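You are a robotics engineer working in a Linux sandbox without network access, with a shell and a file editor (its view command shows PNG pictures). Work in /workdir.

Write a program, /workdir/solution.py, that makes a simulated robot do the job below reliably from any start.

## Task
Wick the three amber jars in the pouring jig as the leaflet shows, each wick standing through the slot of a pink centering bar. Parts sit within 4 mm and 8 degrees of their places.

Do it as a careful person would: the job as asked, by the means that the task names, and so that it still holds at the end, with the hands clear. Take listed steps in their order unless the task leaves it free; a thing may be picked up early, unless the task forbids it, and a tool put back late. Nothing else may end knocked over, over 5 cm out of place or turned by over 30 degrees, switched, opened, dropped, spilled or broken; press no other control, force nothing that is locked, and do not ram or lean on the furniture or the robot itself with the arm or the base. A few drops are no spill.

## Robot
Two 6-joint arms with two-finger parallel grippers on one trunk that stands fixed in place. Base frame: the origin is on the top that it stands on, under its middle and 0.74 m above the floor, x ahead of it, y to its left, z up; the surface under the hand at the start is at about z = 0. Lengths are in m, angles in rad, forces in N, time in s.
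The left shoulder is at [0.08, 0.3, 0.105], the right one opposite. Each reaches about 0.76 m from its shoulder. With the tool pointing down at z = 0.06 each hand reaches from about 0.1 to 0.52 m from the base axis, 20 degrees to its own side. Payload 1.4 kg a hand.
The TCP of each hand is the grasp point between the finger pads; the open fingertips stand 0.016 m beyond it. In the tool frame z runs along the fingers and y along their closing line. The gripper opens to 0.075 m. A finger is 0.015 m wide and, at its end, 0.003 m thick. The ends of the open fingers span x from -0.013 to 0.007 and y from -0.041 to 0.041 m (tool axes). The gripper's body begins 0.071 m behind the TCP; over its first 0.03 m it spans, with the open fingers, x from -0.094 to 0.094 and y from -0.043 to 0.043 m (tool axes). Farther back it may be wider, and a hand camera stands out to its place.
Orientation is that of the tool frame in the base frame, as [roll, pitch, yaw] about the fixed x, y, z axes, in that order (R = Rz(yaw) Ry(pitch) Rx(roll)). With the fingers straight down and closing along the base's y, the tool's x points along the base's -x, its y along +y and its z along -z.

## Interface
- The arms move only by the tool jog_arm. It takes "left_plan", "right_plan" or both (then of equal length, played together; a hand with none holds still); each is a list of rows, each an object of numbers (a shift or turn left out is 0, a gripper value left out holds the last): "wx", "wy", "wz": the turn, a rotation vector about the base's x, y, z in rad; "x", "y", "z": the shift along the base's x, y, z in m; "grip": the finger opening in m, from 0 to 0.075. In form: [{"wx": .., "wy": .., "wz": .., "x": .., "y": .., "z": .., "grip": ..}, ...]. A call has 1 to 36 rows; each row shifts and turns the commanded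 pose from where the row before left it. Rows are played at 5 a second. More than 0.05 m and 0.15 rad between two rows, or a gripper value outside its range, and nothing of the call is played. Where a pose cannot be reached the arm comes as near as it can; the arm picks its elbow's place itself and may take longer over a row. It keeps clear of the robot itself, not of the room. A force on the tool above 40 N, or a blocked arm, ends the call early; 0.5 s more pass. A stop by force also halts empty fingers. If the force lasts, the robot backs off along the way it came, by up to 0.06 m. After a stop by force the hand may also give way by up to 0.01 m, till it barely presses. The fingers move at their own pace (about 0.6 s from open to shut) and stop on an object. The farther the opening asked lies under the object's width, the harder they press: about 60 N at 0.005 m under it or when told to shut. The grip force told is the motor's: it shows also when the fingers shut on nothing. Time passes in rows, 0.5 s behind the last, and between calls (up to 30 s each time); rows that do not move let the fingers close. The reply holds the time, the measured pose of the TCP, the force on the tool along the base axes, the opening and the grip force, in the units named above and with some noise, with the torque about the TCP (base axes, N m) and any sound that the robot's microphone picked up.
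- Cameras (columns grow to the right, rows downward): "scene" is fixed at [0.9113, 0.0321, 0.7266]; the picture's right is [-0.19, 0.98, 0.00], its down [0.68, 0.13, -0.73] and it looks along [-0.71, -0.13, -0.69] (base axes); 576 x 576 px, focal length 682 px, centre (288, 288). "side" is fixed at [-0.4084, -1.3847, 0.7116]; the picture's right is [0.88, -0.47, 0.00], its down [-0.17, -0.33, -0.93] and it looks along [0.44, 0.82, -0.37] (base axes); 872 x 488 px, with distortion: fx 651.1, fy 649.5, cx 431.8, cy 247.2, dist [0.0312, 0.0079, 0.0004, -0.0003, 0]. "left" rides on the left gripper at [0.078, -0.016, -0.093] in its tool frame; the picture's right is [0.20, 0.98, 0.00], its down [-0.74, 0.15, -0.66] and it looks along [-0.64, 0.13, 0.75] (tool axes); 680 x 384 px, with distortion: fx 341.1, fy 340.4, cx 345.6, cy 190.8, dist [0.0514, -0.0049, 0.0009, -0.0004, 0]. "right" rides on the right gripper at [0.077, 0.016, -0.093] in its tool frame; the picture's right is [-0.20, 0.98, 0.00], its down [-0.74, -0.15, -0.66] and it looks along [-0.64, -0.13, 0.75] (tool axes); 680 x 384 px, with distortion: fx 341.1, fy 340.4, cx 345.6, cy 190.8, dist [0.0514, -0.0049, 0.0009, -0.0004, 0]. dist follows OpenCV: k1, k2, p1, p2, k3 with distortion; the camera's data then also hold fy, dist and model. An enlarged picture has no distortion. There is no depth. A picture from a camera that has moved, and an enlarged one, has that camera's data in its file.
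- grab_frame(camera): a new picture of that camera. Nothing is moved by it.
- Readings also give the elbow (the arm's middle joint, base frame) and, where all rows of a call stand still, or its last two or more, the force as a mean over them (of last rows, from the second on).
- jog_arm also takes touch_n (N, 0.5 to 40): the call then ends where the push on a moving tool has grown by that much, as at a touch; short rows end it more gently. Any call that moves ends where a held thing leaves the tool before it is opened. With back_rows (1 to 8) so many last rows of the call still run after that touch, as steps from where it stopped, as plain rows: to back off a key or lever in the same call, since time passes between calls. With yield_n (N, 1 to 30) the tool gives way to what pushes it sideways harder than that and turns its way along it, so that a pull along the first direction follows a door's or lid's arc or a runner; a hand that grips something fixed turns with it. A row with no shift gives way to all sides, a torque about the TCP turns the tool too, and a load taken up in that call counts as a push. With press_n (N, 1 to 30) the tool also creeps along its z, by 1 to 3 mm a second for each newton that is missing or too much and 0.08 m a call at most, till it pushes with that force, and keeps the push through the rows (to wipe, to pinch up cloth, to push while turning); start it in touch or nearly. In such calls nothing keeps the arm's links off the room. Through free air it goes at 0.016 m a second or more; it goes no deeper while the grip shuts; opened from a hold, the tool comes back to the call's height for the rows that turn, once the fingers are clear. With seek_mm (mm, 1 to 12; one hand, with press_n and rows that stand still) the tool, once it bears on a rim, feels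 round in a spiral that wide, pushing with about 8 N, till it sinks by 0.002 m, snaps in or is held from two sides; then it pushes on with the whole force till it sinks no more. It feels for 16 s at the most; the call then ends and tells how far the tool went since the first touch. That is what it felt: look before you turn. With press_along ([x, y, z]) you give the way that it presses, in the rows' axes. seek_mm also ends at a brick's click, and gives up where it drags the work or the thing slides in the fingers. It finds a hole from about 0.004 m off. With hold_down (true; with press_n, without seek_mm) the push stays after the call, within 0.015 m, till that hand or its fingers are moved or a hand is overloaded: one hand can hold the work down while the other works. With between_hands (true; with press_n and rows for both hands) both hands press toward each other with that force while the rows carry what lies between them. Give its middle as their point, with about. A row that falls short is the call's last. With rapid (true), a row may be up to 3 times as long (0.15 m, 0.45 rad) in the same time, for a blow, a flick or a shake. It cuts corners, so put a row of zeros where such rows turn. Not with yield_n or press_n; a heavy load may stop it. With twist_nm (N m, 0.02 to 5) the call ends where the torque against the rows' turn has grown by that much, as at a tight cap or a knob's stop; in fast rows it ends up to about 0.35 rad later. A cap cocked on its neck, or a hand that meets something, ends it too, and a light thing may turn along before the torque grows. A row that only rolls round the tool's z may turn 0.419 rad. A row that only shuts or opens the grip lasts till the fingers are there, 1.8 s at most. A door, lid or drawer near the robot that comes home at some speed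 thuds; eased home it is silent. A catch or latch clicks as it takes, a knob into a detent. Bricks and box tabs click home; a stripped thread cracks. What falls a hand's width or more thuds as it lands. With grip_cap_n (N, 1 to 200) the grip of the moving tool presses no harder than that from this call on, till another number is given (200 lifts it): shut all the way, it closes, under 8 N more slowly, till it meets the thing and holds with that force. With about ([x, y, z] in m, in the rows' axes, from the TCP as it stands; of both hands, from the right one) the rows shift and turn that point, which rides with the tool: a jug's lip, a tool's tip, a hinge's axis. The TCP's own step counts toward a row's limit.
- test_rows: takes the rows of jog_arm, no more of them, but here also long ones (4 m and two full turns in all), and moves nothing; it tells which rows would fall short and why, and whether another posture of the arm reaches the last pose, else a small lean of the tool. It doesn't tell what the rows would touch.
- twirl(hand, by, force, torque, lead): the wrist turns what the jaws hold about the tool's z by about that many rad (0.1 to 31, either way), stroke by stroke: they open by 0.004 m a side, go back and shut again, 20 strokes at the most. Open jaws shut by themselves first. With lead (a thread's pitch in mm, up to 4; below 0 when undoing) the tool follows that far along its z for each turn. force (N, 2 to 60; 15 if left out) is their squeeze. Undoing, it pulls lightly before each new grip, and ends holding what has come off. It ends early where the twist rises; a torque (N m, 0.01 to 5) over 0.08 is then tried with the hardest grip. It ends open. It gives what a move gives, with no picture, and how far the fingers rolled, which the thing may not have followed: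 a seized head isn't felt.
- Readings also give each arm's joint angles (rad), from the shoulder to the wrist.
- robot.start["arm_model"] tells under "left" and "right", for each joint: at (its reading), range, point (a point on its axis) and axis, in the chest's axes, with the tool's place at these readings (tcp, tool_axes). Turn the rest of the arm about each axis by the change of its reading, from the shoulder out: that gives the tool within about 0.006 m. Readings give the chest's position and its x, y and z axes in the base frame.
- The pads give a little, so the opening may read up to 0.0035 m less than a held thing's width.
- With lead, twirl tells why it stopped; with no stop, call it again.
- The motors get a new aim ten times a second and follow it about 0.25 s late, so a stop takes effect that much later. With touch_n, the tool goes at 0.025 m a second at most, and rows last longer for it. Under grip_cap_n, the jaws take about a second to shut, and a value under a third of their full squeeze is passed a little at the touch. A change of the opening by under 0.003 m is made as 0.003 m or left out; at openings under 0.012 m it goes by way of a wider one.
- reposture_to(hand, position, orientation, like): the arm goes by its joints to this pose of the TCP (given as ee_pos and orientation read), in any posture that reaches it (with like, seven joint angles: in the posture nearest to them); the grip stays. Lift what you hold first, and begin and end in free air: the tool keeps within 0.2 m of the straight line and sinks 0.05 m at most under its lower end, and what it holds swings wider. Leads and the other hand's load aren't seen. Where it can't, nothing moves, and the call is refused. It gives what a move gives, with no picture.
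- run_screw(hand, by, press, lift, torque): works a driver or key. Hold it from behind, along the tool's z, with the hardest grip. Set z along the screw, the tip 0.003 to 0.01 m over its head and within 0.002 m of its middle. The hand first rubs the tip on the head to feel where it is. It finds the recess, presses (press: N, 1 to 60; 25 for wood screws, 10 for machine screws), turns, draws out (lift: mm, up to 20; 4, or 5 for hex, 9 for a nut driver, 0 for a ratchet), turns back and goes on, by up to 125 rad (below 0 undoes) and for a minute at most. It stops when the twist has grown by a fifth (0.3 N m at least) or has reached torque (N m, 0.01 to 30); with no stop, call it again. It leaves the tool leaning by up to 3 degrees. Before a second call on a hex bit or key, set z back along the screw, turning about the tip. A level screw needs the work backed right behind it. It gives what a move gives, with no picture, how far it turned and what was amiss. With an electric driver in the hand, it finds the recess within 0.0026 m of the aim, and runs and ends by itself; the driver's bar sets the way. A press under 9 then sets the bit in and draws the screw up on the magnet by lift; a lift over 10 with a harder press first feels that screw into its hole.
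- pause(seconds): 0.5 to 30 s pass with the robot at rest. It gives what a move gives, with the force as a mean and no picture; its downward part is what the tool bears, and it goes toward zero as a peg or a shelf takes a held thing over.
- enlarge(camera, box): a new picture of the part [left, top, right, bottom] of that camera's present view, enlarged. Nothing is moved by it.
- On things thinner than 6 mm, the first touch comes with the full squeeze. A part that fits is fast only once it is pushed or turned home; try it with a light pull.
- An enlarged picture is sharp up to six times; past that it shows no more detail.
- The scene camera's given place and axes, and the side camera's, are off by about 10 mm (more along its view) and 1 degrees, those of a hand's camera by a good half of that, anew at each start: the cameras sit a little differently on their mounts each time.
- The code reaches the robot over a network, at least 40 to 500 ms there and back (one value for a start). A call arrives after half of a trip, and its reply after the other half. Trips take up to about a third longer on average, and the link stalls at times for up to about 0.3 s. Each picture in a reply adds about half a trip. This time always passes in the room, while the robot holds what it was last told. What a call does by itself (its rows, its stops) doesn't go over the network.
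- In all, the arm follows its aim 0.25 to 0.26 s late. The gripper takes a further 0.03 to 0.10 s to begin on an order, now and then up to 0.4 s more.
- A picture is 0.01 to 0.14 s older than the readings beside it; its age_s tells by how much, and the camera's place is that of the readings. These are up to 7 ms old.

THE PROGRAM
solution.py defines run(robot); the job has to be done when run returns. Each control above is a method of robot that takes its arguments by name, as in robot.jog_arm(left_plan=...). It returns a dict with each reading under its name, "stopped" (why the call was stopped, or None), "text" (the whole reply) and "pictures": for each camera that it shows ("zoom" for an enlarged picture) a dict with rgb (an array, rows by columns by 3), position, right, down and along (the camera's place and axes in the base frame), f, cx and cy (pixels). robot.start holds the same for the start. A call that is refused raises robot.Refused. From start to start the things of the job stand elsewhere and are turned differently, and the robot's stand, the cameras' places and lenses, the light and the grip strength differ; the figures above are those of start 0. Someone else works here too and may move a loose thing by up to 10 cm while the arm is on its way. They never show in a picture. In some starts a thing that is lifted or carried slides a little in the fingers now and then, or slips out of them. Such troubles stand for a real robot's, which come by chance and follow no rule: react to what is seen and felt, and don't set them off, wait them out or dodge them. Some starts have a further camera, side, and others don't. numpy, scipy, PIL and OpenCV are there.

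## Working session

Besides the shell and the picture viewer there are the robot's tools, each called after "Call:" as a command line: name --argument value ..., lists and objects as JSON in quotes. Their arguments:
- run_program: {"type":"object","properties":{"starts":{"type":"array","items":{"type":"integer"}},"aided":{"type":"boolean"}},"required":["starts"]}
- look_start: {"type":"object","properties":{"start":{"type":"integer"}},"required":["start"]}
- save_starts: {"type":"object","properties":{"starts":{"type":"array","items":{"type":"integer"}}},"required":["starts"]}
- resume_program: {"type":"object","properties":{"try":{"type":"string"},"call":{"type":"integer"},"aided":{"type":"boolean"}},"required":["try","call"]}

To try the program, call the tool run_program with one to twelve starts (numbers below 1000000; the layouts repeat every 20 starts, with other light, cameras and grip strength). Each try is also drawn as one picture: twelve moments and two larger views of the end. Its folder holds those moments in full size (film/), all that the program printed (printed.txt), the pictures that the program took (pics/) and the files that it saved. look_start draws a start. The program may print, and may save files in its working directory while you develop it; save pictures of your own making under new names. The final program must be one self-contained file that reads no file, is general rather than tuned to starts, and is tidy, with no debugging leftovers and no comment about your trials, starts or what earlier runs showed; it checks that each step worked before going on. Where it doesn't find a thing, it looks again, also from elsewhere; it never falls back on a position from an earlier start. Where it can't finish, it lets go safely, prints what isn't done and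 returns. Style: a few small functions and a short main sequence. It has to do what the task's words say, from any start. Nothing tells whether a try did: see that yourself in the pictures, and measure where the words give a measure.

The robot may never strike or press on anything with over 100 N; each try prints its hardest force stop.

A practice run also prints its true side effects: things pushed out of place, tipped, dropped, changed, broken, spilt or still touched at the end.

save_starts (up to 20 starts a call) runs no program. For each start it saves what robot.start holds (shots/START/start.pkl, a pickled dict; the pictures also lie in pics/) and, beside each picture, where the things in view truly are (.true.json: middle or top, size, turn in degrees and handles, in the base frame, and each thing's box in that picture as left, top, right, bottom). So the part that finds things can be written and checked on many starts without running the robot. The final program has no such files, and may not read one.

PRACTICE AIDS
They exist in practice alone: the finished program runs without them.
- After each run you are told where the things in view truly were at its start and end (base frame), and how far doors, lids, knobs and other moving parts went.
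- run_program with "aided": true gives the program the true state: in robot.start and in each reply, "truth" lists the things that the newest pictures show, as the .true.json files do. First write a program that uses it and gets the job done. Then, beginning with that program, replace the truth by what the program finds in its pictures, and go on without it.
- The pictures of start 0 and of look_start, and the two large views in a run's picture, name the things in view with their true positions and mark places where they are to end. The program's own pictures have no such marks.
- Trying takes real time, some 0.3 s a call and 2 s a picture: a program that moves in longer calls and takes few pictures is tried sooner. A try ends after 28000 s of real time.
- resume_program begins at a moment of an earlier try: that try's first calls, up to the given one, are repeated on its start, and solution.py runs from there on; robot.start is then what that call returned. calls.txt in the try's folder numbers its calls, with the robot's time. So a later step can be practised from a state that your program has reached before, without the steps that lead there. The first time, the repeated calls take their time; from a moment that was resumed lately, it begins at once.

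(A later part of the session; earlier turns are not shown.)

Call:
run_program --starts '[708,709,710,711,712,713,714,715]' --aided false

```text
start 708: the program ran to its end; ended at 770 s after 837 calls; force stops 0; side effects: none; picture: runs/047_start708/film.png
truly, at the start (base frame, m): amber jar middle [0.295, 0.144, 0.039], turned 82.0 degrees; wooden wick middle [0.345, -0.085, 0.058], turned -82.0 degrees; centering bar middle [0.29, -0.367, 0.02], turned -50.0 degrees; amber jar middle [0.384, 0.023, 0.042], turned -34.0 degrees; wooden wick middle [0.345, -0.145, 0.058], turned -100.0 degrees; centering bar middle [0.137, -0.312, 0.012], turned 85.0 degrees; amber jar middle [0.417, -0.215, 0.042], turned -26.0 degrees; wooden wick middle [0.345, -0.205, 0.058], turned -87.0 degrees; centering bar middle [0.373, -0.359, 0.02], turned 52.0 degrees; wicking board middle [0.305, -0.12, 0.01], turned -90.0 degrees; pouring jig middle [0.23, -0.12, 0.023], turned -90.0 degrees; leaflet middle [0.584, -0.081, 0.133], turned -90.0 degrees; yellow tea towel middle [0.313, -0.542, 0.008], its own corners [[0.161, -0.497, 0.001], [0.163, -0.628, 0.001], [0.208, -0.587, 0.006], [0.374, -0.434, 0.001]], 35% lying open
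truly, at the end (base frame, m): amber jar middle [0.23, -0.033, 0.048], turned 44.0 degrees; wooden wick middle [0.231, -0.12, 0.069], turned -91.0 degrees; centering bar middle [0.231, -0.032, 0.081], turned 90.0 degrees; amber jar middle [0.23, -0.121, 0.048], turned -11.0 degrees; wooden wick middle [0.23, -0.208, 0.069], turned -90.0 degrees; centering bar middle [0.229, -0.209, 0.081], turned -91.0 degrees; amber jar middle [0.23, -0.209, 0.048], turned -10.0 degrees; wooden wick middle [0.231, -0.031, 0.069], turned -90.0 degrees; centering bar middle [0.23, -0.121, 0.081], turned 90.0 degrees; yellow tea towel middle [0.313, -0.542, 0.008], its own corners [[0.161, -0.497, 0.001], [0.163, -0.628, 0.001], [0.208, -0.587, 0.006], [0.374, -0.434, 0.001]], 35% lying open; leaflet middle [0.584, -0.081, 0.133], turned -90.0 degrees; wicking board middle [0.305, -0.12, 0.01], turned -90.0 degrees; pouring jig middle [0.23, -0.12, 0.023], turned -90.0 degrees
All jars are in place.
All wicks are in place.
All bars are in place.

start 709: the program ran to its end; ended at 722 s after 711 calls; force stops 0; side effects: none; picture: runs/047_start709/film.png
truly, at the start (base frame, m): amber jar middle [0.266, 0.229, 0.042], turned -90.0 degrees; wooden wick middle [0.345, 0.015, 0.058], turned -82.0 degrees; centering bar middle [0.23, -0.22, 0.02], turned -87.0 degrees; amber jar middle [0.327, 0.112, 0.042], turned -120.0 degrees; wooden wick middle [0.345, -0.045, 0.058], turned -100.0 degrees; centering bar middle [0.169, -0.225, 0.02], turned 105.0 degrees; amber jar middle [0.327, -0.18, 0.042], turned 103.0 degrees; wooden wick middle [0.345, -0.105, 0.058], turned -87.0 degrees; centering bar middle [0.386, -0.056, 0.02], turned -95.0 degrees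; yellow tea towel middle [0.313, -0.442, 0.008], its own corners [[0.161, -0.397, 0.001], [0.163, -0.528, 0.001], [0.208, -0.487, 0.006], [0.374, -0.334, 0.001]], 35% lying open; wicking board middle [0.305, -0.02, 0.01], turned -90.0 degrees; leaflet middle [0.581, -0.026, 0.133], turned -89.0 degrees; pouring jig middle [0.23, -0.02, 0.023], turned -90.0 degrees
truly, at the end (base frame, m): amber jar middle [0.23, -0.021, 0.048], turned -139.0 degrees; wooden wick middle [0.231, 0.068, 0.069], turned -90.0 degrees; centering bar middle [0.231, -0.109, 0.081], turned -90.0 degrees; amber jar middle [0.23, 0.069, 0.048], turned -133.0 degrees; wooden wick middle [0.231, -0.02, 0.069], turned -90.0 degrees; centering bar middle [0.23, -0.021, 0.081], turned 90.0 degrees; amber jar middle [0.23, -0.109, 0.048], turned 105.0 degrees; wooden wick middle [0.23, -0.108, 0.069], turned -90.0 degrees; centering bar middle [0.231, 0.069, 0.081], turned -90.0 degrees; yellow tea towel middle [0.313, -0.442, 0.008], its own corners [[0.161, -0.397, 0.001], [0.163, -0.528, 0.001], [0.208, -0.487, 0.006], [0.374, -0.334, 0.001]], 35% lying open; wicking board middle [0.305, -0.02, 0.01], turned -90.0 degrees; leaflet middle [0.581, -0.026, 0.133], turned -89.0 degrees; pouring jig middle [0.23, -0.02, 0.023], turned -90.0 degrees
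Trouble: a bar is not where it was
All jars are in place.
All wicks are in place.
All bars are in place.

start 710: the program ran to its end; ended at 679 s after 724 calls; force stops 0; side effects: none; picture: runs/047_start710/film.png
truly, at the start (base frame, m): amber jar middle [0.307, 0.211, 0.042], turned 89.0 degrees; wooden wick middle [0.395, 0.065, 0.058], turned -82.0 degrees; centering bar middle [0.324, -0.249, 0.008], turned 166.0 degrees; amber jar middle [0.385, 0.23, 0.042], turned -90.0 degrees; wooden wick middle [0.395, 0.005, 0.058], turned -100.0 degrees; centering bar middle [0.2, -0.179, 0.015], turned -162.0 degrees; amber jar middle [0.475, 0.197, 0.042], turned 164.0 degrees; wooden wick middle [0.395, -0.055, 0.058], turned -87.0 degrees; centering bar middle [0.409, -0.209, 0.02], turned 115.0 degrees; yellow tea towel middle [0.363, -0.392, 0.008], its own corners [[0.211, -0.347, 0.001], [0.213, -0.478, 0.001], [0.258, -0.437, 0.006], [0.424, -0.284, 0.001]], 35% lying open; wicking board middle [0.355, 0.03, 0.01], turned -90.0 degrees; pouring jig middle [0.28, 0.03, 0.023], turned -90.0 degrees; leaflet middle [0.626, 0.027, 0.133], turned -91.0 degrees
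truly, at the end (base frame, m): amber jar middle [0.28, -0.059, 0.048], turned 44.0 degrees; wooden wick middle [0.281, 0.03, 0.069], turned -91.0 degrees; centering bar middle [0.28, -0.059, 0.081], turned -90.0 degrees; amber jar middle [0.281, 0.029, 0.048], turned -122.0 degrees; wooden wick middle [0.281, 0.119, 0.07], turned -90.0 degrees; centering bar middle [0.281, 0.029, 0.081], turned -91.0 degrees; amber jar middle [0.28, 0.118, 0.048], turned 120.0 degrees; wooden wick middle [0.281, -0.058, 0.069], turned -90.0 degrees; centering bar middle [0.28, 0.118, 0.081], turned -86.0 degrees; yellow tea towel middle [0.363, -0.392, 0.008], its own corners [[0.211, -0.347, 0.001], [0.213, -0.478, 0.001], [0.258, -0.437, 0.006], [0.424, -0.284, 0.001]], 35% lying open; wicking board middle [0.355, 0.03, 0.01], turned -90.0 degrees; leaflet middle [0.626, 0.027, 0.133], turned -91.0 degrees; pouring jig middle [0.28, 0.03, 0.023], turned -90.0 degrees
All jars are in place.
All wicks are in place.
All bars are in place.

start 711: the program ran to its end; ended at 598 s after 712 calls; force stops 0; side effects: none; picture: runs/047_start711/film.png
truly, at the start (base frame, m): amber jar middle [0.303, 0.25, 0.042], turned -48.0 degrees; wooden wick middle [0.395, 0.065, 0.058], turned -82.0 degrees; centering bar middle [0.239, -0.247, 0.008], turned 14.0 degrees; amber jar middle [0.385, 0.23, 0.042], turned -90.0 degrees; wooden wick middle [0.395, 0.005, 0.058], turned -100.0 degrees; centering bar middle [0.189, -0.159, 0.008], turned -79.0 degrees; amber jar middle [0.456, 0.128, 0.042], turned 23.0 degrees; wooden wick middle [0.395, -0.055, 0.058], turned -87.0 degrees; centering bar middle [0.453, -0.16, 0.02], turned 146.0 degrees; yellow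 tea towel middle [0.363, -0.392, 0.008], its own corners [[0.211, -0.347, 0.001], [0.213, -0.478, 0.001], [0.258, -0.437, 0.006], [0.424, -0.284, 0.001]], 35% lying open; wicking board middle [0.355, 0.03, 0.01], turned -90.0 degrees; pouring jig middle [0.28, 0.03, 0.023], turned -90.0 degrees; leaflet middle [0.616, 0.005, 0.133], turned -89.0 degrees
truly, at the end (base frame, m): amber jar middle [0.28, 0.029, 0.048], turned -97.0 degrees; wooden wick middle [0.28, 0.119, 0.069], turned -91.0 degrees; centering bar middle [0.281, -0.059, 0.081], turned 90.0 degrees; amber jar middle [0.281, 0.119, 0.048], turned -111.0 degrees; wooden wick middle [0.28, 0.03, 0.069], turned -90.0 degrees; centering bar middle [0.281, 0.119, 0.081], turned -90.0 degrees; amber jar middle [0.28, -0.059, 0.048], turned -5.0 degrees; wooden wick middle [0.282, -0.058, 0.069], turned -90.0 degrees; centering bar middle [0.281, 0.029, 0.081], turned -90.0 degrees; yellow tea towel middle [0.363, -0.392, 0.008], its own corners [[0.211, -0.347, 0.001], [0.213, -0.478, 0.001], [0.258, -0.437, 0.006], [0.424, -0.284, 0.001]], 35% lying open; leaflet middle [0.616, 0.005, 0.133], turned -89.0 degrees; wicking board middle [0.355, 0.03, 0.01], turned -90.0 degrees; pouring jig middle [0.28, 0.03, 0.023], turned -90.0 degrees
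All jars are in place.
All wicks are in place.
All bars are in place.

start 712: the program ran to its end; ended at 827 s after 580 calls; force stops 0; side effects: none; picture: runs/047_start712/film.png
truly, at the start (base frame, m): amber jar middle [0.316, 0.278, 0.042], turned 72.0 degrees; wooden wick middle [0.395, 0.065, 0.058], turned -82.0 degrees; centering bar middle [0.255, -0.237, 0.008], turned -179.0 degrees; amber jar middle [0.37, 0.185, 0.042], turned -177.0 degrees; wooden wick middle [0.395, 0.005, 0.058], turned -100.0 degrees; centering bar middle [0.34, -0.237, 0.015], turned -60.0 degrees; amber jar middle [0.472, 0.141, 0.042], turned -144.0 degrees; wooden wick middle [0.395, -0.055, 0.058], turned -87.0 degrees; centering bar middle [0.435, -0.2, 0.02], turned 39.0 degrees; yellow tea towel middle [0.363, -0.392, 0.008], its own corners [[0.211, -0.347, 0.001], [0.213, -0.478, 0.001], [0.258, -0.437, 0.006], [0.424, -0.284, 0.001]], 35% lying open; wicking board middle [0.355, 0.03, 0.01], turned -90.0 degrees; pouring jig middle [0.28, 0.03, 0.023], turned -90.0 degrees; leaflet middle [0.625, 0.03, 0.133], turned -90.0 degrees
truly, at the end (base frame, m): amber jar middle [0.281, 0.029, 0.048], turned 36.0 degrees; wooden wick middle [0.28, 0.118, 0.069], turned -90.0 degrees; centering bar middle [0.281, -0.059, 0.081], turned -90.0 degrees; amber jar middle [0.281, -0.059, 0.048], turned 135.0 degrees; wooden wick middle [0.279, 0.03, 0.069], turned -90.0 degrees; centering bar middle [0.28, 0.117, 0.081], turned 90.0 degrees; amber jar middle [0.28, 0.117, 0.048], turned -173.0 degrees; wooden wick middle [0.281, -0.058, 0.069], turned -90.0 degrees; centering bar middle [0.28, 0.029, 0.081], turned 90.0 degrees; yellow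 tea towel middle [0.363, -0.392, 0.008], its own corners [[0.211, -0.347, 0.001], [0.213, -0.478, 0.001], [0.258, -0.437, 0.006], [0.424, -0.284, 0.001]], 35% lying open; wicking board middle [0.355, 0.03, 0.01], turned -90.0 degrees; leaflet middle [0.625, 0.03, 0.133], turned -90.0 degrees; pouring jig middle [0.28, 0.03, 0.023], turned -90.0 degrees
Trouble: a jar is not where it was
All jars are in place.
All wicks are in place.
All bars are in place.

start 713: the program ran to its end; ended at 796 s after 540 calls; force stops 0; side effects: none; picture: runs/047_start713/film.png
truly, at the start (base frame, m): amber jar middle [0.283, 0.272, 0.042], turned -66.0 degrees; wooden wick middle [0.395, 0.065, 0.058], turned -82.0 degrees; centering bar middle [0.267, -0.229, 0.017], turned 84.0 degrees; amber jar middle [0.385, 0.23, 0.042], turned -90.0 degrees; wooden wick middle [0.395, 0.005, 0.058], turned -100.0 degrees; centering bar middle [0.329, -0.192, 0.02], turned 90.0 degrees; amber jar middle [0.462, 0.194, 0.042], turned -14.0 degrees; wooden wick middle [0.395, -0.055, 0.058], turned -87.0 degrees; centering bar middle [0.46, -0.015, 0.02], turned -9.0 degrees; yellow tea towel middle [0.363, -0.392, 0.008], its own corners [[0.211, -0.347, 0.001], [0.213, -0.478, 0.001], [0.258, -0.437, 0.006], [0.424, -0.284, 0.001]], 35% lying open; wicking board middle [0.355, 0.03, 0.01], turned -90.0 degrees; pouring jig middle [0.28, 0.03, 0.023], turned -90.0 degrees; leaflet middle [0.633, 0.035, 0.133], turned -89.0 degrees
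truly, at the end (base frame, m): amber jar middle [0.28, -0.059, 0.048], turned -118.0 degrees; wooden wick middle [0.282, 0.118, 0.069], turned -89.0 degrees; centering bar middle [0.28, -0.059, 0.081], turned 90.0 degrees; amber jar middle [0.281, 0.119, 0.048], turned -109.0 degrees; wooden wick middle [0.28, 0.03, 0.069], turned -90.0 degrees; centering bar middle [0.281, 0.029, 0.081], turned 90.0 degrees; amber jar middle [0.28, 0.029, 0.048], turned -49.0 degrees; wooden wick middle [0.28, -0.058, 0.069], turned -90.0 degrees; centering bar middle [0.281, 0.119, 0.081], turned -90.0 degrees; yellow tea towel middle [0.363, -0.392, 0.008], its own corners [[0.211, -0.347, 0.001], [0.213, -0.478, 0.001], [0.258, -0.437, 0.006], [0.424, -0.284, 0.001]], 35% lying open; wicking board middle [0.355, 0.03, 0.01], turned -90.0 degrees; leaflet middle [0.633, 0.035, 0.133], turned -89.0 degrees; pouring jig middle [0.28, 0.03, 0.023], turned -90.0 degrees
All jars are in place.
All wicks are in place.
All bars are in place.

start 714: the program ran to its end; ended at 1111 s after 815 calls; force stops 0; side effects: none; picture: runs/047_start714/film.png
truly, at the start (base frame, m): amber jar middle [0.293, 0.206, 0.036], turned 11.0 degrees; wooden wick middle [0.395, -0.035, 0.058], turned -82.0 degrees; centering bar middle [0.334, -0.283, 0.02], turned -174.0 degrees; amber jar middle [0.378, 0.216, 0.03], turned 42.0 degrees; wooden wick middle [0.395, -0.095, 0.058], turned -100.0 degrees; centering bar middle [0.218, -0.334, 0.015], turned 52.0 degrees; amber jar middle [0.41, 0.096, 0.042], turned 28.0 degrees; wooden wick middle [0.395, -0.155, 0.058], turned -87.0 degrees; centering bar middle [0.454, -0.047, 0.02], turned 105.0 degrees; yellow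 tea towel middle [0.363, -0.492, 0.008], its own corners [[0.211, -0.447, 0.001], [0.213, -0.578, 0.001], [0.258, -0.537, 0.006], [0.424, -0.384, 0.001]], 35% lying open; wicking board middle [0.355, -0.07, 0.01], turned -90.0 degrees; pouring jig middle [0.28, -0.07, 0.023], turned -90.0 degrees; leaflet middle [0.624, -0.052, 0.133], turned -90.0 degrees; orange t-shirt middle [0.131, 0.628, 0.032], its own corners (two of the hem, then the upper outer ends) [[0.135, 0.549, 0.001], [0.127, 0.621, 0.001], [0.229, 0.677, 0.001], [0.054, 0.573, 0.001]], the middle of its top edge [0.153, 0.712, 0.005], 20% lying open
truly, at the end (base frame, m): amber jar middle [0.28, -0.159, 0.048], turned 155.0 degrees; wooden wick middle [0.282, 0.018, 0.069], turned -91.0 degrees; centering bar middle [0.281, 0.017, 0.081], turned -90.0 degrees; amber jar middle [0.281, 0.017, 0.048], turned 10.0 degrees; wooden wick middle [0.281, -0.07, 0.069], turned -89.0 degrees; centering bar middle [0.281, -0.159, 0.081], turned -90.0 degrees; amber jar middle [0.281, -0.069, 0.048], turned -10.0 degrees; wooden wick middle [0.281, -0.158, 0.069], turned -90.0 degrees; centering bar middle [0.281, -0.07, 0.081], turned 90.0 degrees; yellow tea towel middle [0.363, -0.492, 0.008], its own corners [[0.211, -0.447, 0.001], [0.213, -0.578, 0.001], [0.258, -0.537, 0.006], [0.424, -0.384, 0.001]], 35% lying open; leaflet middle [0.624, -0.052, 0.133], turned -90.0 degrees; wicking board middle [0.355, -0.07, 0.01], turned -90.0 degrees; pouring jig middle [0.28, -0.07, 0.023], turned -90.0 degrees
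Trouble: a jar is not where it was
Trouble: a jar is not where it was
Trouble: a jar is not where it was
Trouble: a jar slipped out of the fingers
Trouble: a jar slipped out of the fingers
Trouble: a bar slipped out of the fingers
All jars are in place.
All wicks are in place.
All bars are in place.

start 715: the program ran to its end; ended at 730 s after 656 calls; force stops 0; side effects: none; picture: runs/047_start715/film.png
truly, at the start (base frame, m): amber jar middle [0.319, 0.211, 0.035], turned 107.0 degrees; wooden wick middle [0.395, -0.035, 0.058], turned -82.0 degrees; centering bar middle [0.182, -0.187, 0.008], turned 124.0 degrees; amber jar middle [0.385, 0.13, 0.042], turned -90.0 degrees; wooden wick middle [0.395, -0.095, 0.058], turned -100.0 degrees; centering bar middle [0.224, -0.283, 0.02], turned -39.0 degrees; amber jar middle [0.405, -0.222, 0.042], turned -90.0 degrees; wooden wick middle [0.395, -0.155, 0.058], turned -87.0 degrees; centering bar middle [0.464, -0.122, 0.02], turned -121.0 degrees; yellow tea towel middle [0.363, -0.492, 0.008], its own corners [[0.211, -0.447, 0.001], [0.213, -0.578, 0.001], [0.258, -0.537, 0.006], [0.424, -0.384, 0.001]], 35% lying open; wicking board middle [0.355, -0.07, 0.01], turned -90.0 degrees; pouring jig middle [0.28, -0.07, 0.023], turned -90.0 degrees; leaflet middle [0.618, -0.084, 0.133], turned -92.0 degrees
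truly, at the end (base frame, m): amber jar middle [0.28, -0.071, 0.048], turned 57.0 degrees; wooden wick middle [0.279, 0.018, 0.069], turned -89.0 degrees; centering bar middle [0.281, -0.159, 0.081], turned 90.0 degrees; amber jar middle [0.28, 0.017, 0.048], turned -111.0 degrees; wooden wick middle [0.281, -0.07, 0.069], turned -90.0 degrees; centering bar middle [0.28, -0.071, 0.081], turned 90.0 degrees; amber jar middle [0.281, -0.159, 0.048], turned -23.0 degrees; wooden wick middle [0.282, -0.158, 0.069], turned -91.0 degrees; centering bar middle [0.28, 0.017, 0.081], turned -90.0 degrees; yellow tea towel middle [0.363, -0.492, 0.008], its own corners [[0.211, -0.447, 0.001], [0.213, -0.578, 0.001], [0.258, -0.537, 0.006], [0.424, -0.384, 0.001]], 35% lying open; leaflet middle [0.618, -0.084, 0.133], turned -92.0 degrees; wicking board middle [0.355, -0.07, 0.01], turned -90.0 degrees; pouring jig middle [0.28, -0.07, 0.023], turned -90.0 degrees
All jars are in place.
All wicks are in place.
All bars are in place.
```

View /workdir/runs/047_start714/film.png

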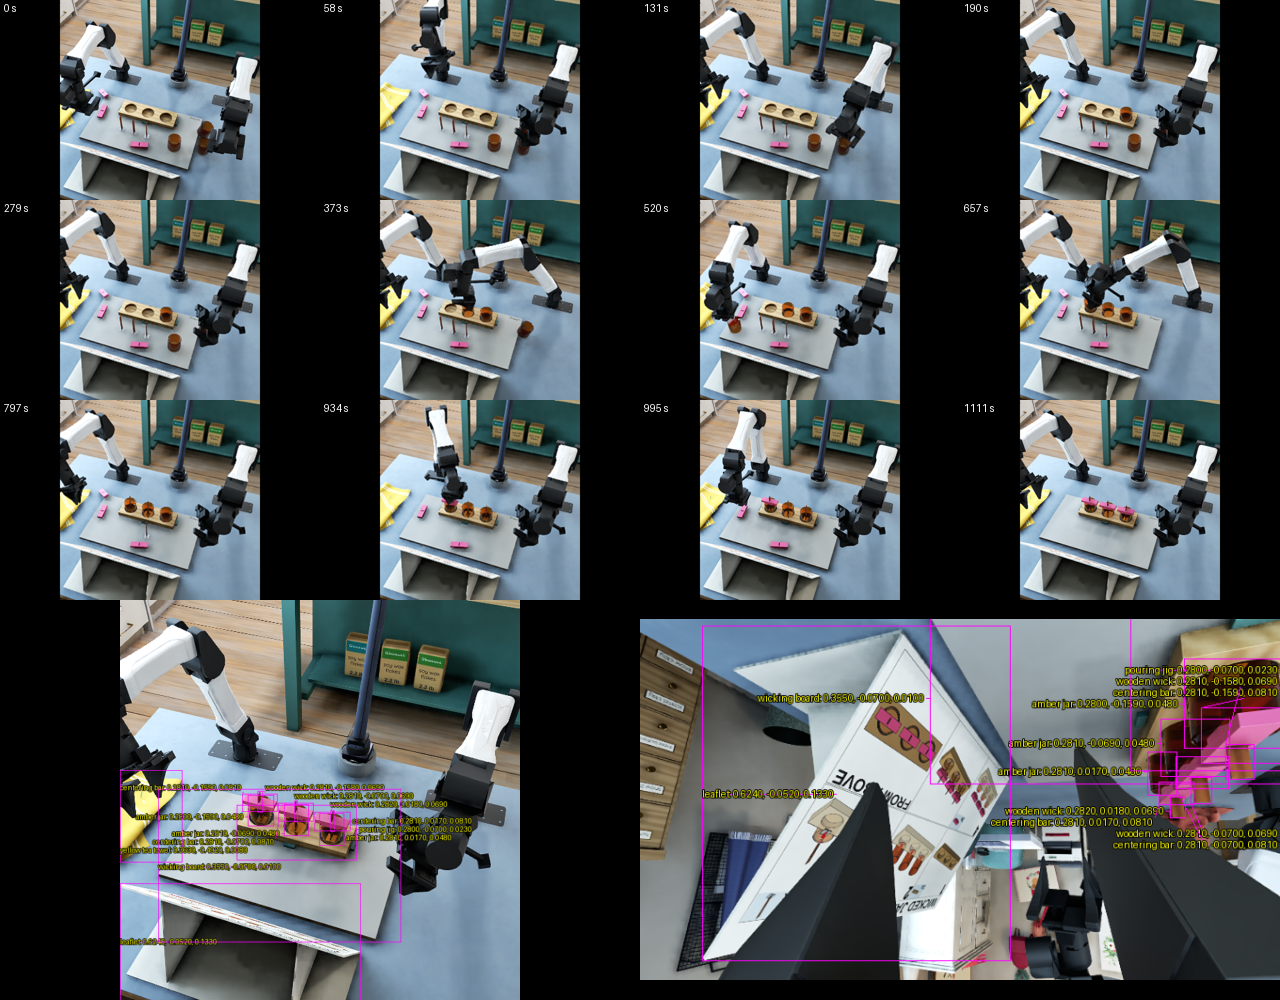

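```bash
cd /workdir; cp solution.py /tmp/solution_047.py; ls runs/047_start714; cat runs/047_start714/printed.txt; grep -n -i "thud\|left the tool\|stopped" runs/047_start7*/calls.txt | head -20; head -5 runs/047_start714/calls.txt | cut -c1-300
```

```text
calls.txt
film
film.png
pics
printed.txt
solution.py
Trouble: a jar is not where it was
Trouble: a jar is not where it was
Trouble: a jar is not where it was
Trouble: a jar slipped out of the fingers
Trouble: a jar slipped out of the fingers
Trouble: a bar slipped out of the fingers
All jars are in place.
All wicks are in place.
All bars are in place.
1 4.9 s jog_arm
2 9.9 s jog_arm
3 11.4 s jog_arm
4 11.6 s grab_frame
5 13.2 s jog_arm
```

Call:
run_program --starts '[716,717,718,719,720,721]' --aided false

```text
start 716: the program ran to its end; ended at 701 s after 663 calls; force stops 0; side effects: none; picture: runs/048_start716/film.png
truly, at the start (base frame, m): amber jar middle [0.323, 0.215, 0.042], turned 95.0 degrees; wooden wick middle [0.395, 0.065, 0.058], turned -82.0 degrees; centering bar middle [0.313, -0.249, 0.008], turned -17.0 degrees; amber jar middle [0.351, 0.316, 0.03], turned -93.0 degrees; wooden wick middle [0.395, 0.005, 0.058], turned -100.0 degrees; centering bar middle [0.194, -0.216, 0.008], turned -83.0 degrees; amber jar middle [0.446, 0.154, 0.042], turned 150.0 degrees; wooden wick middle [0.395, -0.055, 0.058], turned -87.0 degrees; centering bar middle [0.456, -0.155, 0.02], turned 77.0 degrees; yellow tea towel middle [0.363, -0.392, 0.008], its own corners [[0.211, -0.347, 0.001], [0.213, -0.478, 0.001], [0.258, -0.437, 0.006], [0.424, -0.284, 0.001]], 35% lying open; wicking board middle [0.355, 0.03, 0.01], turned -90.0 degrees; pouring jig middle [0.28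, 0.03, 0.023], turned -90.0 degrees; leaflet middle [0.618, 0.049, 0.133], turned -89.0 degrees
truly, at the end (base frame, m): amber jar middle [0.28, 0.03, 0.048], turned 67.0 degrees; wooden wick middle [0.281, 0.118, 0.069], turned -90.0 degrees; centering bar middle [0.281, 0.029, 0.081], turned 90.0 degrees; amber jar middle [0.28, -0.059, 0.048], turned -155.0 degrees; wooden wick middle [0.281, 0.031, 0.069], turned -91.0 degrees; centering bar middle [0.28, 0.119, 0.081], turned -89.0 degrees; amber jar middle [0.28, 0.119, 0.048], turned 125.0 degrees; wooden wick middle [0.279, -0.058, 0.069], turned -90.0 degrees; centering bar middle [0.28, -0.059, 0.081], turned 90.0 degrees; yellow tea towel middle [0.363, -0.392, 0.008], its own corners [[0.211, -0.347, 0.001], [0.213, -0.478, 0.001], [0.258, -0.437, 0.006], [0.424, -0.284, 0.001]], 35% lying open; leaflet middle [0.618, 0.049, 0.133], turned -89.0 degrees; wicking board middle [0.355, 0.03, 0.01], turned -90.0 degrees; pouring jig middle [0.28, 0.03, 0.023], turned -90.0 degrees
All jars are in place.
All wicks are in place.
All bars are in place.

start 717: the program ran to its end; ended at 619 s after 643 calls; force stops 0; side effects: none; picture: runs/048_start717/film.png
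truly, at the start (base frame, m): amber jar middle [0.326, 0.328, 0.03], turned -133.0 degrees; wooden wick middle [0.395, 0.065, 0.058], turned -82.0 degrees; centering bar middle [0.196, -0.218, 0.015], turned 167.0 degrees; amber jar middle [0.424, 0.2, 0.042], turned -13.0 degrees; wooden wick middle [0.395, 0.005, 0.058], turned -100.0 degrees; centering bar middle [0.19, -0.155, 0.011], turned 164.0 degrees; amber jar middle [0.476, 0.02, 0.042], turned 62.0 degrees; wooden wick middle [0.395, -0.055, 0.058], turned -87.0 degrees; centering bar middle [0.372, -0.217, 0.02], turned 42.0 degrees; yellow tea towel middle [0.363, -0.392, 0.008], its own corners [[0.211, -0.347, 0.001], [0.213, -0.478, 0.001], [0.258, -0.437, 0.006], [0.424, -0.284, 0.001]], 35% lying open; wicking board middle [0.355, 0.03, 0.01], turned -90.0 degrees; pouring jig middle [0.28, 0.03, 0.023], turned -90.0 degrees; leaflet middle [0.625, 0.03, 0.133], turned -90.0 degrees
truly, at the end (base frame, m): amber jar middle [0.28, 0.029, 0.048], turned 165.0 degrees; wooden wick middle [0.281, 0.119, 0.069], turned -92.0 degrees; centering bar middle [0.28, -0.059, 0.081], turned -90.0 degrees; amber jar middle [0.28, 0.119, 0.048], turned -52.0 degrees; wooden wick middle [0.279, 0.03, 0.069], turned -89.0 degrees; centering bar middle [0.28, 0.119, 0.081], turned 90.0 degrees; amber jar middle [0.28, -0.059, 0.048], turned 81.0 degrees; wooden wick middle [0.28, -0.059, 0.069], turned -90.0 degrees; centering bar middle [0.28, 0.029, 0.081], turned 90.0 degrees; yellow tea towel middle [0.363, -0.392, 0.008], its own corners [[0.211, -0.347, 0.001], [0.213, -0.478, 0.001], [0.258, -0.437, 0.006], [0.424, -0.284, 0.001]], 35% lying open; wicking board middle [0.355, 0.03, 0.01], turned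 -90.0 degrees; leaflet middle [0.625, 0.03, 0.133], turned -90.0 degrees; pouring jig middle [0.28, 0.03, 0.023], turned -90.0 degrees
All jars are in place.
All wicks are in place.
All bars are in place.

start 718: the program ran to its end; ended at 791 s after 645 calls; force stops 0; side effects: none; picture: runs/048_start718/film.png
truly, at the start (base frame, m): amber jar middle [0.285, 0.13, 0.042], turned -90.0 degrees; wooden wick middle [0.395, -0.035, 0.058], turned -82.0 degrees; centering bar middle [0.34, -0.271, 0.02], turned 119.0 degrees; amber jar middle [0.45, 0.099, 0.042], turned 167.0 degrees; wooden wick middle [0.395, -0.095, 0.058], turned -100.0 degrees; centering bar middle [0.185, -0.159, 0.008], turned -63.0 degrees; amber jar middle [0.366, 0.052, 0.042], turned 178.0 degrees; wooden wick middle [0.395, -0.155, 0.058], turned -87.0 degrees; centering bar middle [0.448, -0.062, 0.02], turned 79.0 degrees; yellow tea towel middle [0.363, -0.492, 0.008], its own corners [[0.211, -0.447, 0.001], [0.213, -0.578, 0.001], [0.258, -0.537, 0.006], [0.424, -0.384, 0.001]], 35% lying open; wicking board middle [0.355, -0.07, 0.01], turned -90.0 degrees; pouring jig middle [0.28, -0.07, 0.023], turned -90.0 degrees; leaflet middle [0.623, -0.094, 0.133], turned -88.0 degrees; orange t-shirt middle [0.131, 0.628, 0.032], its own corners (two of the hem, then the upper outer ends) [[0.135, 0.549, 0.001], [0.127, 0.621, 0.001], [0.229, 0.677, 0.001], [0.054, 0.573, 0.001]], the middle of its top edge [0.153, 0.712, 0.005], 20% lying open
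truly, at the end (base frame, m): amber jar middle [0.28, 0.019, 0.048], turned -104.0 degrees; wooden wick middle [0.282, 0.018, 0.069], turned -90.0 degrees; centering bar middle [0.28, -0.159, 0.081], turned -90.0 degrees; amber jar middle [0.28, -0.071, 0.048], turned 139.0 degrees; wooden wick middle [0.281, -0.069, 0.069], turned -90.0 degrees; centering bar middle [0.281, 0.019, 0.081], turned -90.0 degrees; amber jar middle [0.28, -0.159, 0.048], turned 176.0 degrees; wooden wick middle [0.28, -0.158, 0.069], turned -89.0 degrees; centering bar middle [0.28, -0.071, 0.081], turned 90.0 degrees; yellow tea towel middle [0.363, -0.492, 0.008], its own corners [[0.211, -0.447, 0.001], [0.213, -0.578, 0.001], [0.258, -0.537, 0.006], [0.424, -0.384, 0.001]], 35% lying open; leaflet middle [0.623, -0.094, 0.133], turned -88.0 degrees; wicking board middle [0.355, -0.07, 0.01], turned -90.0 degrees; pouring jig middle [0.28, -0.07, 0.023], turned -90.0 degrees
All jars are in place.
All wicks are in place.
All bars are in place.

start 719: the program ran to its end; ended at 936 s after 1073 calls; force stops 0; side effects: none; picture: runs/048_start719/film.png
truly, at the start (base frame, m): amber jar middle [0.254, 0.346, 0.038], turned 85.0 degrees; wooden wick middle [0.345, 0.115, 0.058], turned -82.0 degrees; centering bar middle [0.167, -0.191, 0.008], turned -11.0 degrees; amber jar middle [0.371, 0.207, 0.042], turned 165.0 degrees; wooden wick middle [0.345, 0.055, 0.058], turned -100.0 degrees; centering bar middle [0.281, -0.15, 0.02], turned -77.0 degrees; amber jar middle [0.37, -0.132, 0.042], turned -170.0 degrees; wooden wick middle [0.345, -0.005, 0.058], turned -87.0 degrees; centering bar middle [0.424, 0.028, 0.02], turned 168.0 degrees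; yellow tea towel middle [0.313, -0.342, 0.008], its own corners [[0.161, -0.297, 0.001], [0.163, -0.428, 0.001], [0.208, -0.387, 0.006], [0.374, -0.234, 0.001]], 35% lying open; wicking board middle [0.305, 0.08, 0.01], turned -90.0 degrees; leaflet middle [0.582, 0.077, 0.133], turned -91.0 degrees; pouring jig middle [0.23, 0.08, 0.023], turned -90.0 degrees
truly, at the end (base frame, m): amber jar middle [0.23, 0.079, 0.048], turned -4.0 degrees; wooden wick middle [0.23, 0.169, 0.069], turned -90.0 degrees; centering bar middle [0.231, -0.009, 0.081], turned 90.0 degrees; amber jar middle [0.23, 0.169, 0.048], turned -40.0 degrees; wooden wick middle [0.23, 0.08, 0.069], turned -90.0 degrees; centering bar middle [0.23, 0.079, 0.081], turned -90.0 degrees; amber jar middle [0.23, -0.009, 0.048], turned -136.0 degrees; wooden wick middle [0.23, -0.008, 0.069], turned -90.0 degrees; centering bar middle [0.23, 0.169, 0.081], turned 90.0 degrees; yellow tea towel middle [0.313, -0.342, 0.008], its own corners [[0.161, -0.297, 0.001], [0.163, -0.428, 0.001], [0.208, -0.387, 0.006], [0.374, -0.234, 0.001]], 35% lying open; wicking board middle [0.305, 0.08, 0.01], turned -90.0 degrees; pouring jig middle [0.23, 0.08, 0.023], turned -90.0 degrees; leaflet middle [0.582, 0.077, 0.133], turned -91.0 degrees
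Trouble: a jar slipped out of the fingers
Trouble: the fingers did not get a bar
Trouble: the right arm cannot reach its aim
All jars are in place.
All wicks are in place.
All bars are in place.

start 720: the program ran to its end; ended at 803 s after 643 calls; force stops 0; side effects: none; picture: runs/048_start720/film.png
truly, at the start (base frame, m): amber jar middle [0.291, 0.152, 0.042], turned -158.0 degrees; wooden wick middle [0.395, -0.035, 0.058], turned -82.0 degrees; centering bar middle [0.224, -0.346, 0.012], turned -9.0 degrees; amber jar middle [0.385, 0.13, 0.042], turned -90.0 degrees; wooden wick middle [0.395, -0.095, 0.058], turned -100.0 degrees; centering bar middle [0.331, -0.295, 0.02], turned -88.0 degrees; amber jar middle [0.405, 0.04, 0.042], turned -90.0 degrees; wooden wick middle [0.395, -0.155, 0.058], turned -87.0 degrees; centering bar middle [0.462, -0.291, 0.02], turned -27.0 degrees; yellow tea towel middle [0.363, -0.492, 0.008], its own corners [[0.211, -0.447, 0.001], [0.213, -0.578, 0.001], [0.258, -0.537, 0.006], [0.424, -0.384, 0.001]], 35% lying open; wicking board middle [0.355, -0.07, 0.01], turned -90.0 degrees; pouring jig middle [0.28, -0.07, 0.023], turned -90.0 degrees; leaflet middle [0.636, -0.065, 0.133], turned -91.0 degrees; orange t-shirt middle [0.131, 0.628, 0.032], its own corners (two of the hem, then the upper outer ends) [[0.135, 0.549, 0.001], [0.127, 0.621, 0.001], [0.229, 0.677, 0.001], [0.054, 0.573, 0.001]], the middle of its top edge [0.153, 0.712, 0.005], 20% lying open
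truly, at the end (base frame, m): amber jar middle [0.28, 0.017, 0.048], turned -175.0 degrees; wooden wick middle [0.28, 0.018, 0.069], turned -89.0 degrees; centering bar middle [0.281, 0.017, 0.081], turned 90.0 degrees; amber jar middle [0.28, -0.071, 0.048], turned -124.0 degrees; wooden wick middle [0.281, -0.07, 0.069], turned -90.0 degrees; centering bar middle [0.281, -0.071, 0.081], turned -90.0 degrees; amber jar middle [0.28, -0.159, 0.048], turned -99.0 degrees; wooden wick middle [0.281, -0.158, 0.069], turned -89.0 degrees; centering bar middle [0.28, -0.159, 0.081], turned 90.0 degrees; yellow tea towel middle [0.363, -0.492, 0.008], its own corners [[0.211, -0.447, 0.001], [0.213, -0.578, 0.001], [0.258, -0.537, 0.006], [0.424, -0.384, 0.001]], 35% lying open; wicking board middle [0.355, -0.07, 0.01], turned -90.0 degrees; leaflet middle [0.636, -0.065, 0.133], turned -91.0 degrees; pouring jig middle [0.28, -0.07, 0.023], turned -90.0 degrees
All jars are in place.
All wicks are in place.
All bars are in place.

start 721: the program ran to its end; ended at 769 s after 749 calls; force stops 0; side effects: none; picture: runs/048_start721/film.png
truly, at the start (base frame, m): amber jar middle [0.313, 0.177, 0.042], turned 3.0 degrees; wooden wick middle [0.395, -0.035, 0.058], turned -82.0 degrees; centering bar middle [0.19, -0.126, 0.011], turned -145.0 degrees; amber jar middle [0.449, 0.036, 0.042], turned -156.0 degrees; wooden wick middle [0.395, -0.095, 0.058], turned -100.0 degrees; centering bar middle [0.193, -0.331, 0.012], turned -43.0 degrees; amber jar middle [0.471, -0.124, 0.042], turned -139.0 degrees; wooden wick middle [0.395, -0.155, 0.058], turned -87.0 degrees; centering bar middle [0.44, -0.224, 0.02], turned -2.0 degrees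; yellow tea towel middle [0.363, -0.492, 0.008], its own corners [[0.211, -0.447, 0.001], [0.213, -0.578, 0.001], [0.258, -0.537, 0.006], [0.424, -0.384, 0.001]], 35% lying open; wicking board middle [0.355, -0.07, 0.01], turned -90.0 degrees; pouring jig middle [0.28, -0.07, 0.023], turned -90.0 degrees; leaflet middle [0.63, -0.086, 0.133], turned -92.0 degrees; orange t-shirt middle [0.131, 0.628, 0.032], its own corners (two of the hem, then the upper outer ends) [[0.135, 0.549, 0.001], [0.127, 0.621, 0.001], [0.229, 0.677, 0.001], [0.054, 0.573, 0.001]], the middle of its top edge [0.153, 0.712, 0.005], 20% lying open
truly, at the end (base frame, m): amber jar middle [0.28, 0.017, 0.048], turned -21.0 degrees; wooden wick middle [0.28, 0.018, 0.069], turned -90.0 degrees; centering bar middle [0.281, -0.158, 0.081], turned -90.0 degrees; amber jar middle [0.28, -0.071, 0.048], turned -153.0 degrees; wooden wick middle [0.28, -0.157, 0.069], turned -90.0 degrees; centering bar middle [0.281, 0.017, 0.081], turned 90.0 degrees; amber jar middle [0.281, -0.158, 0.048], turned -125.0 degrees; wooden wick middle [0.279, -0.07, 0.069], turned -90.0 degrees; centering bar middle [0.28, -0.071, 0.081], turned 90.0 degrees; yellow tea towel middle [0.363, -0.492, 0.008], its own corners [[0.211, -0.447, 0.001], [0.213, -0.578, 0.001], [0.258, -0.537, 0.006], [0.424, -0.384, 0.001]], 35% lying open; wicking board middle [0.355, -0.07, 0.01], turned -90.0 degrees; leaflet middle [0.63, -0.086, 0.133], turned -92.0 degrees; pouring jig middle [0.28, -0.07, 0.023], turned -90.0 degrees
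Trouble: a bar is not where it was
All jars are in place.
All wicks are in place.
All bars are in place.
```

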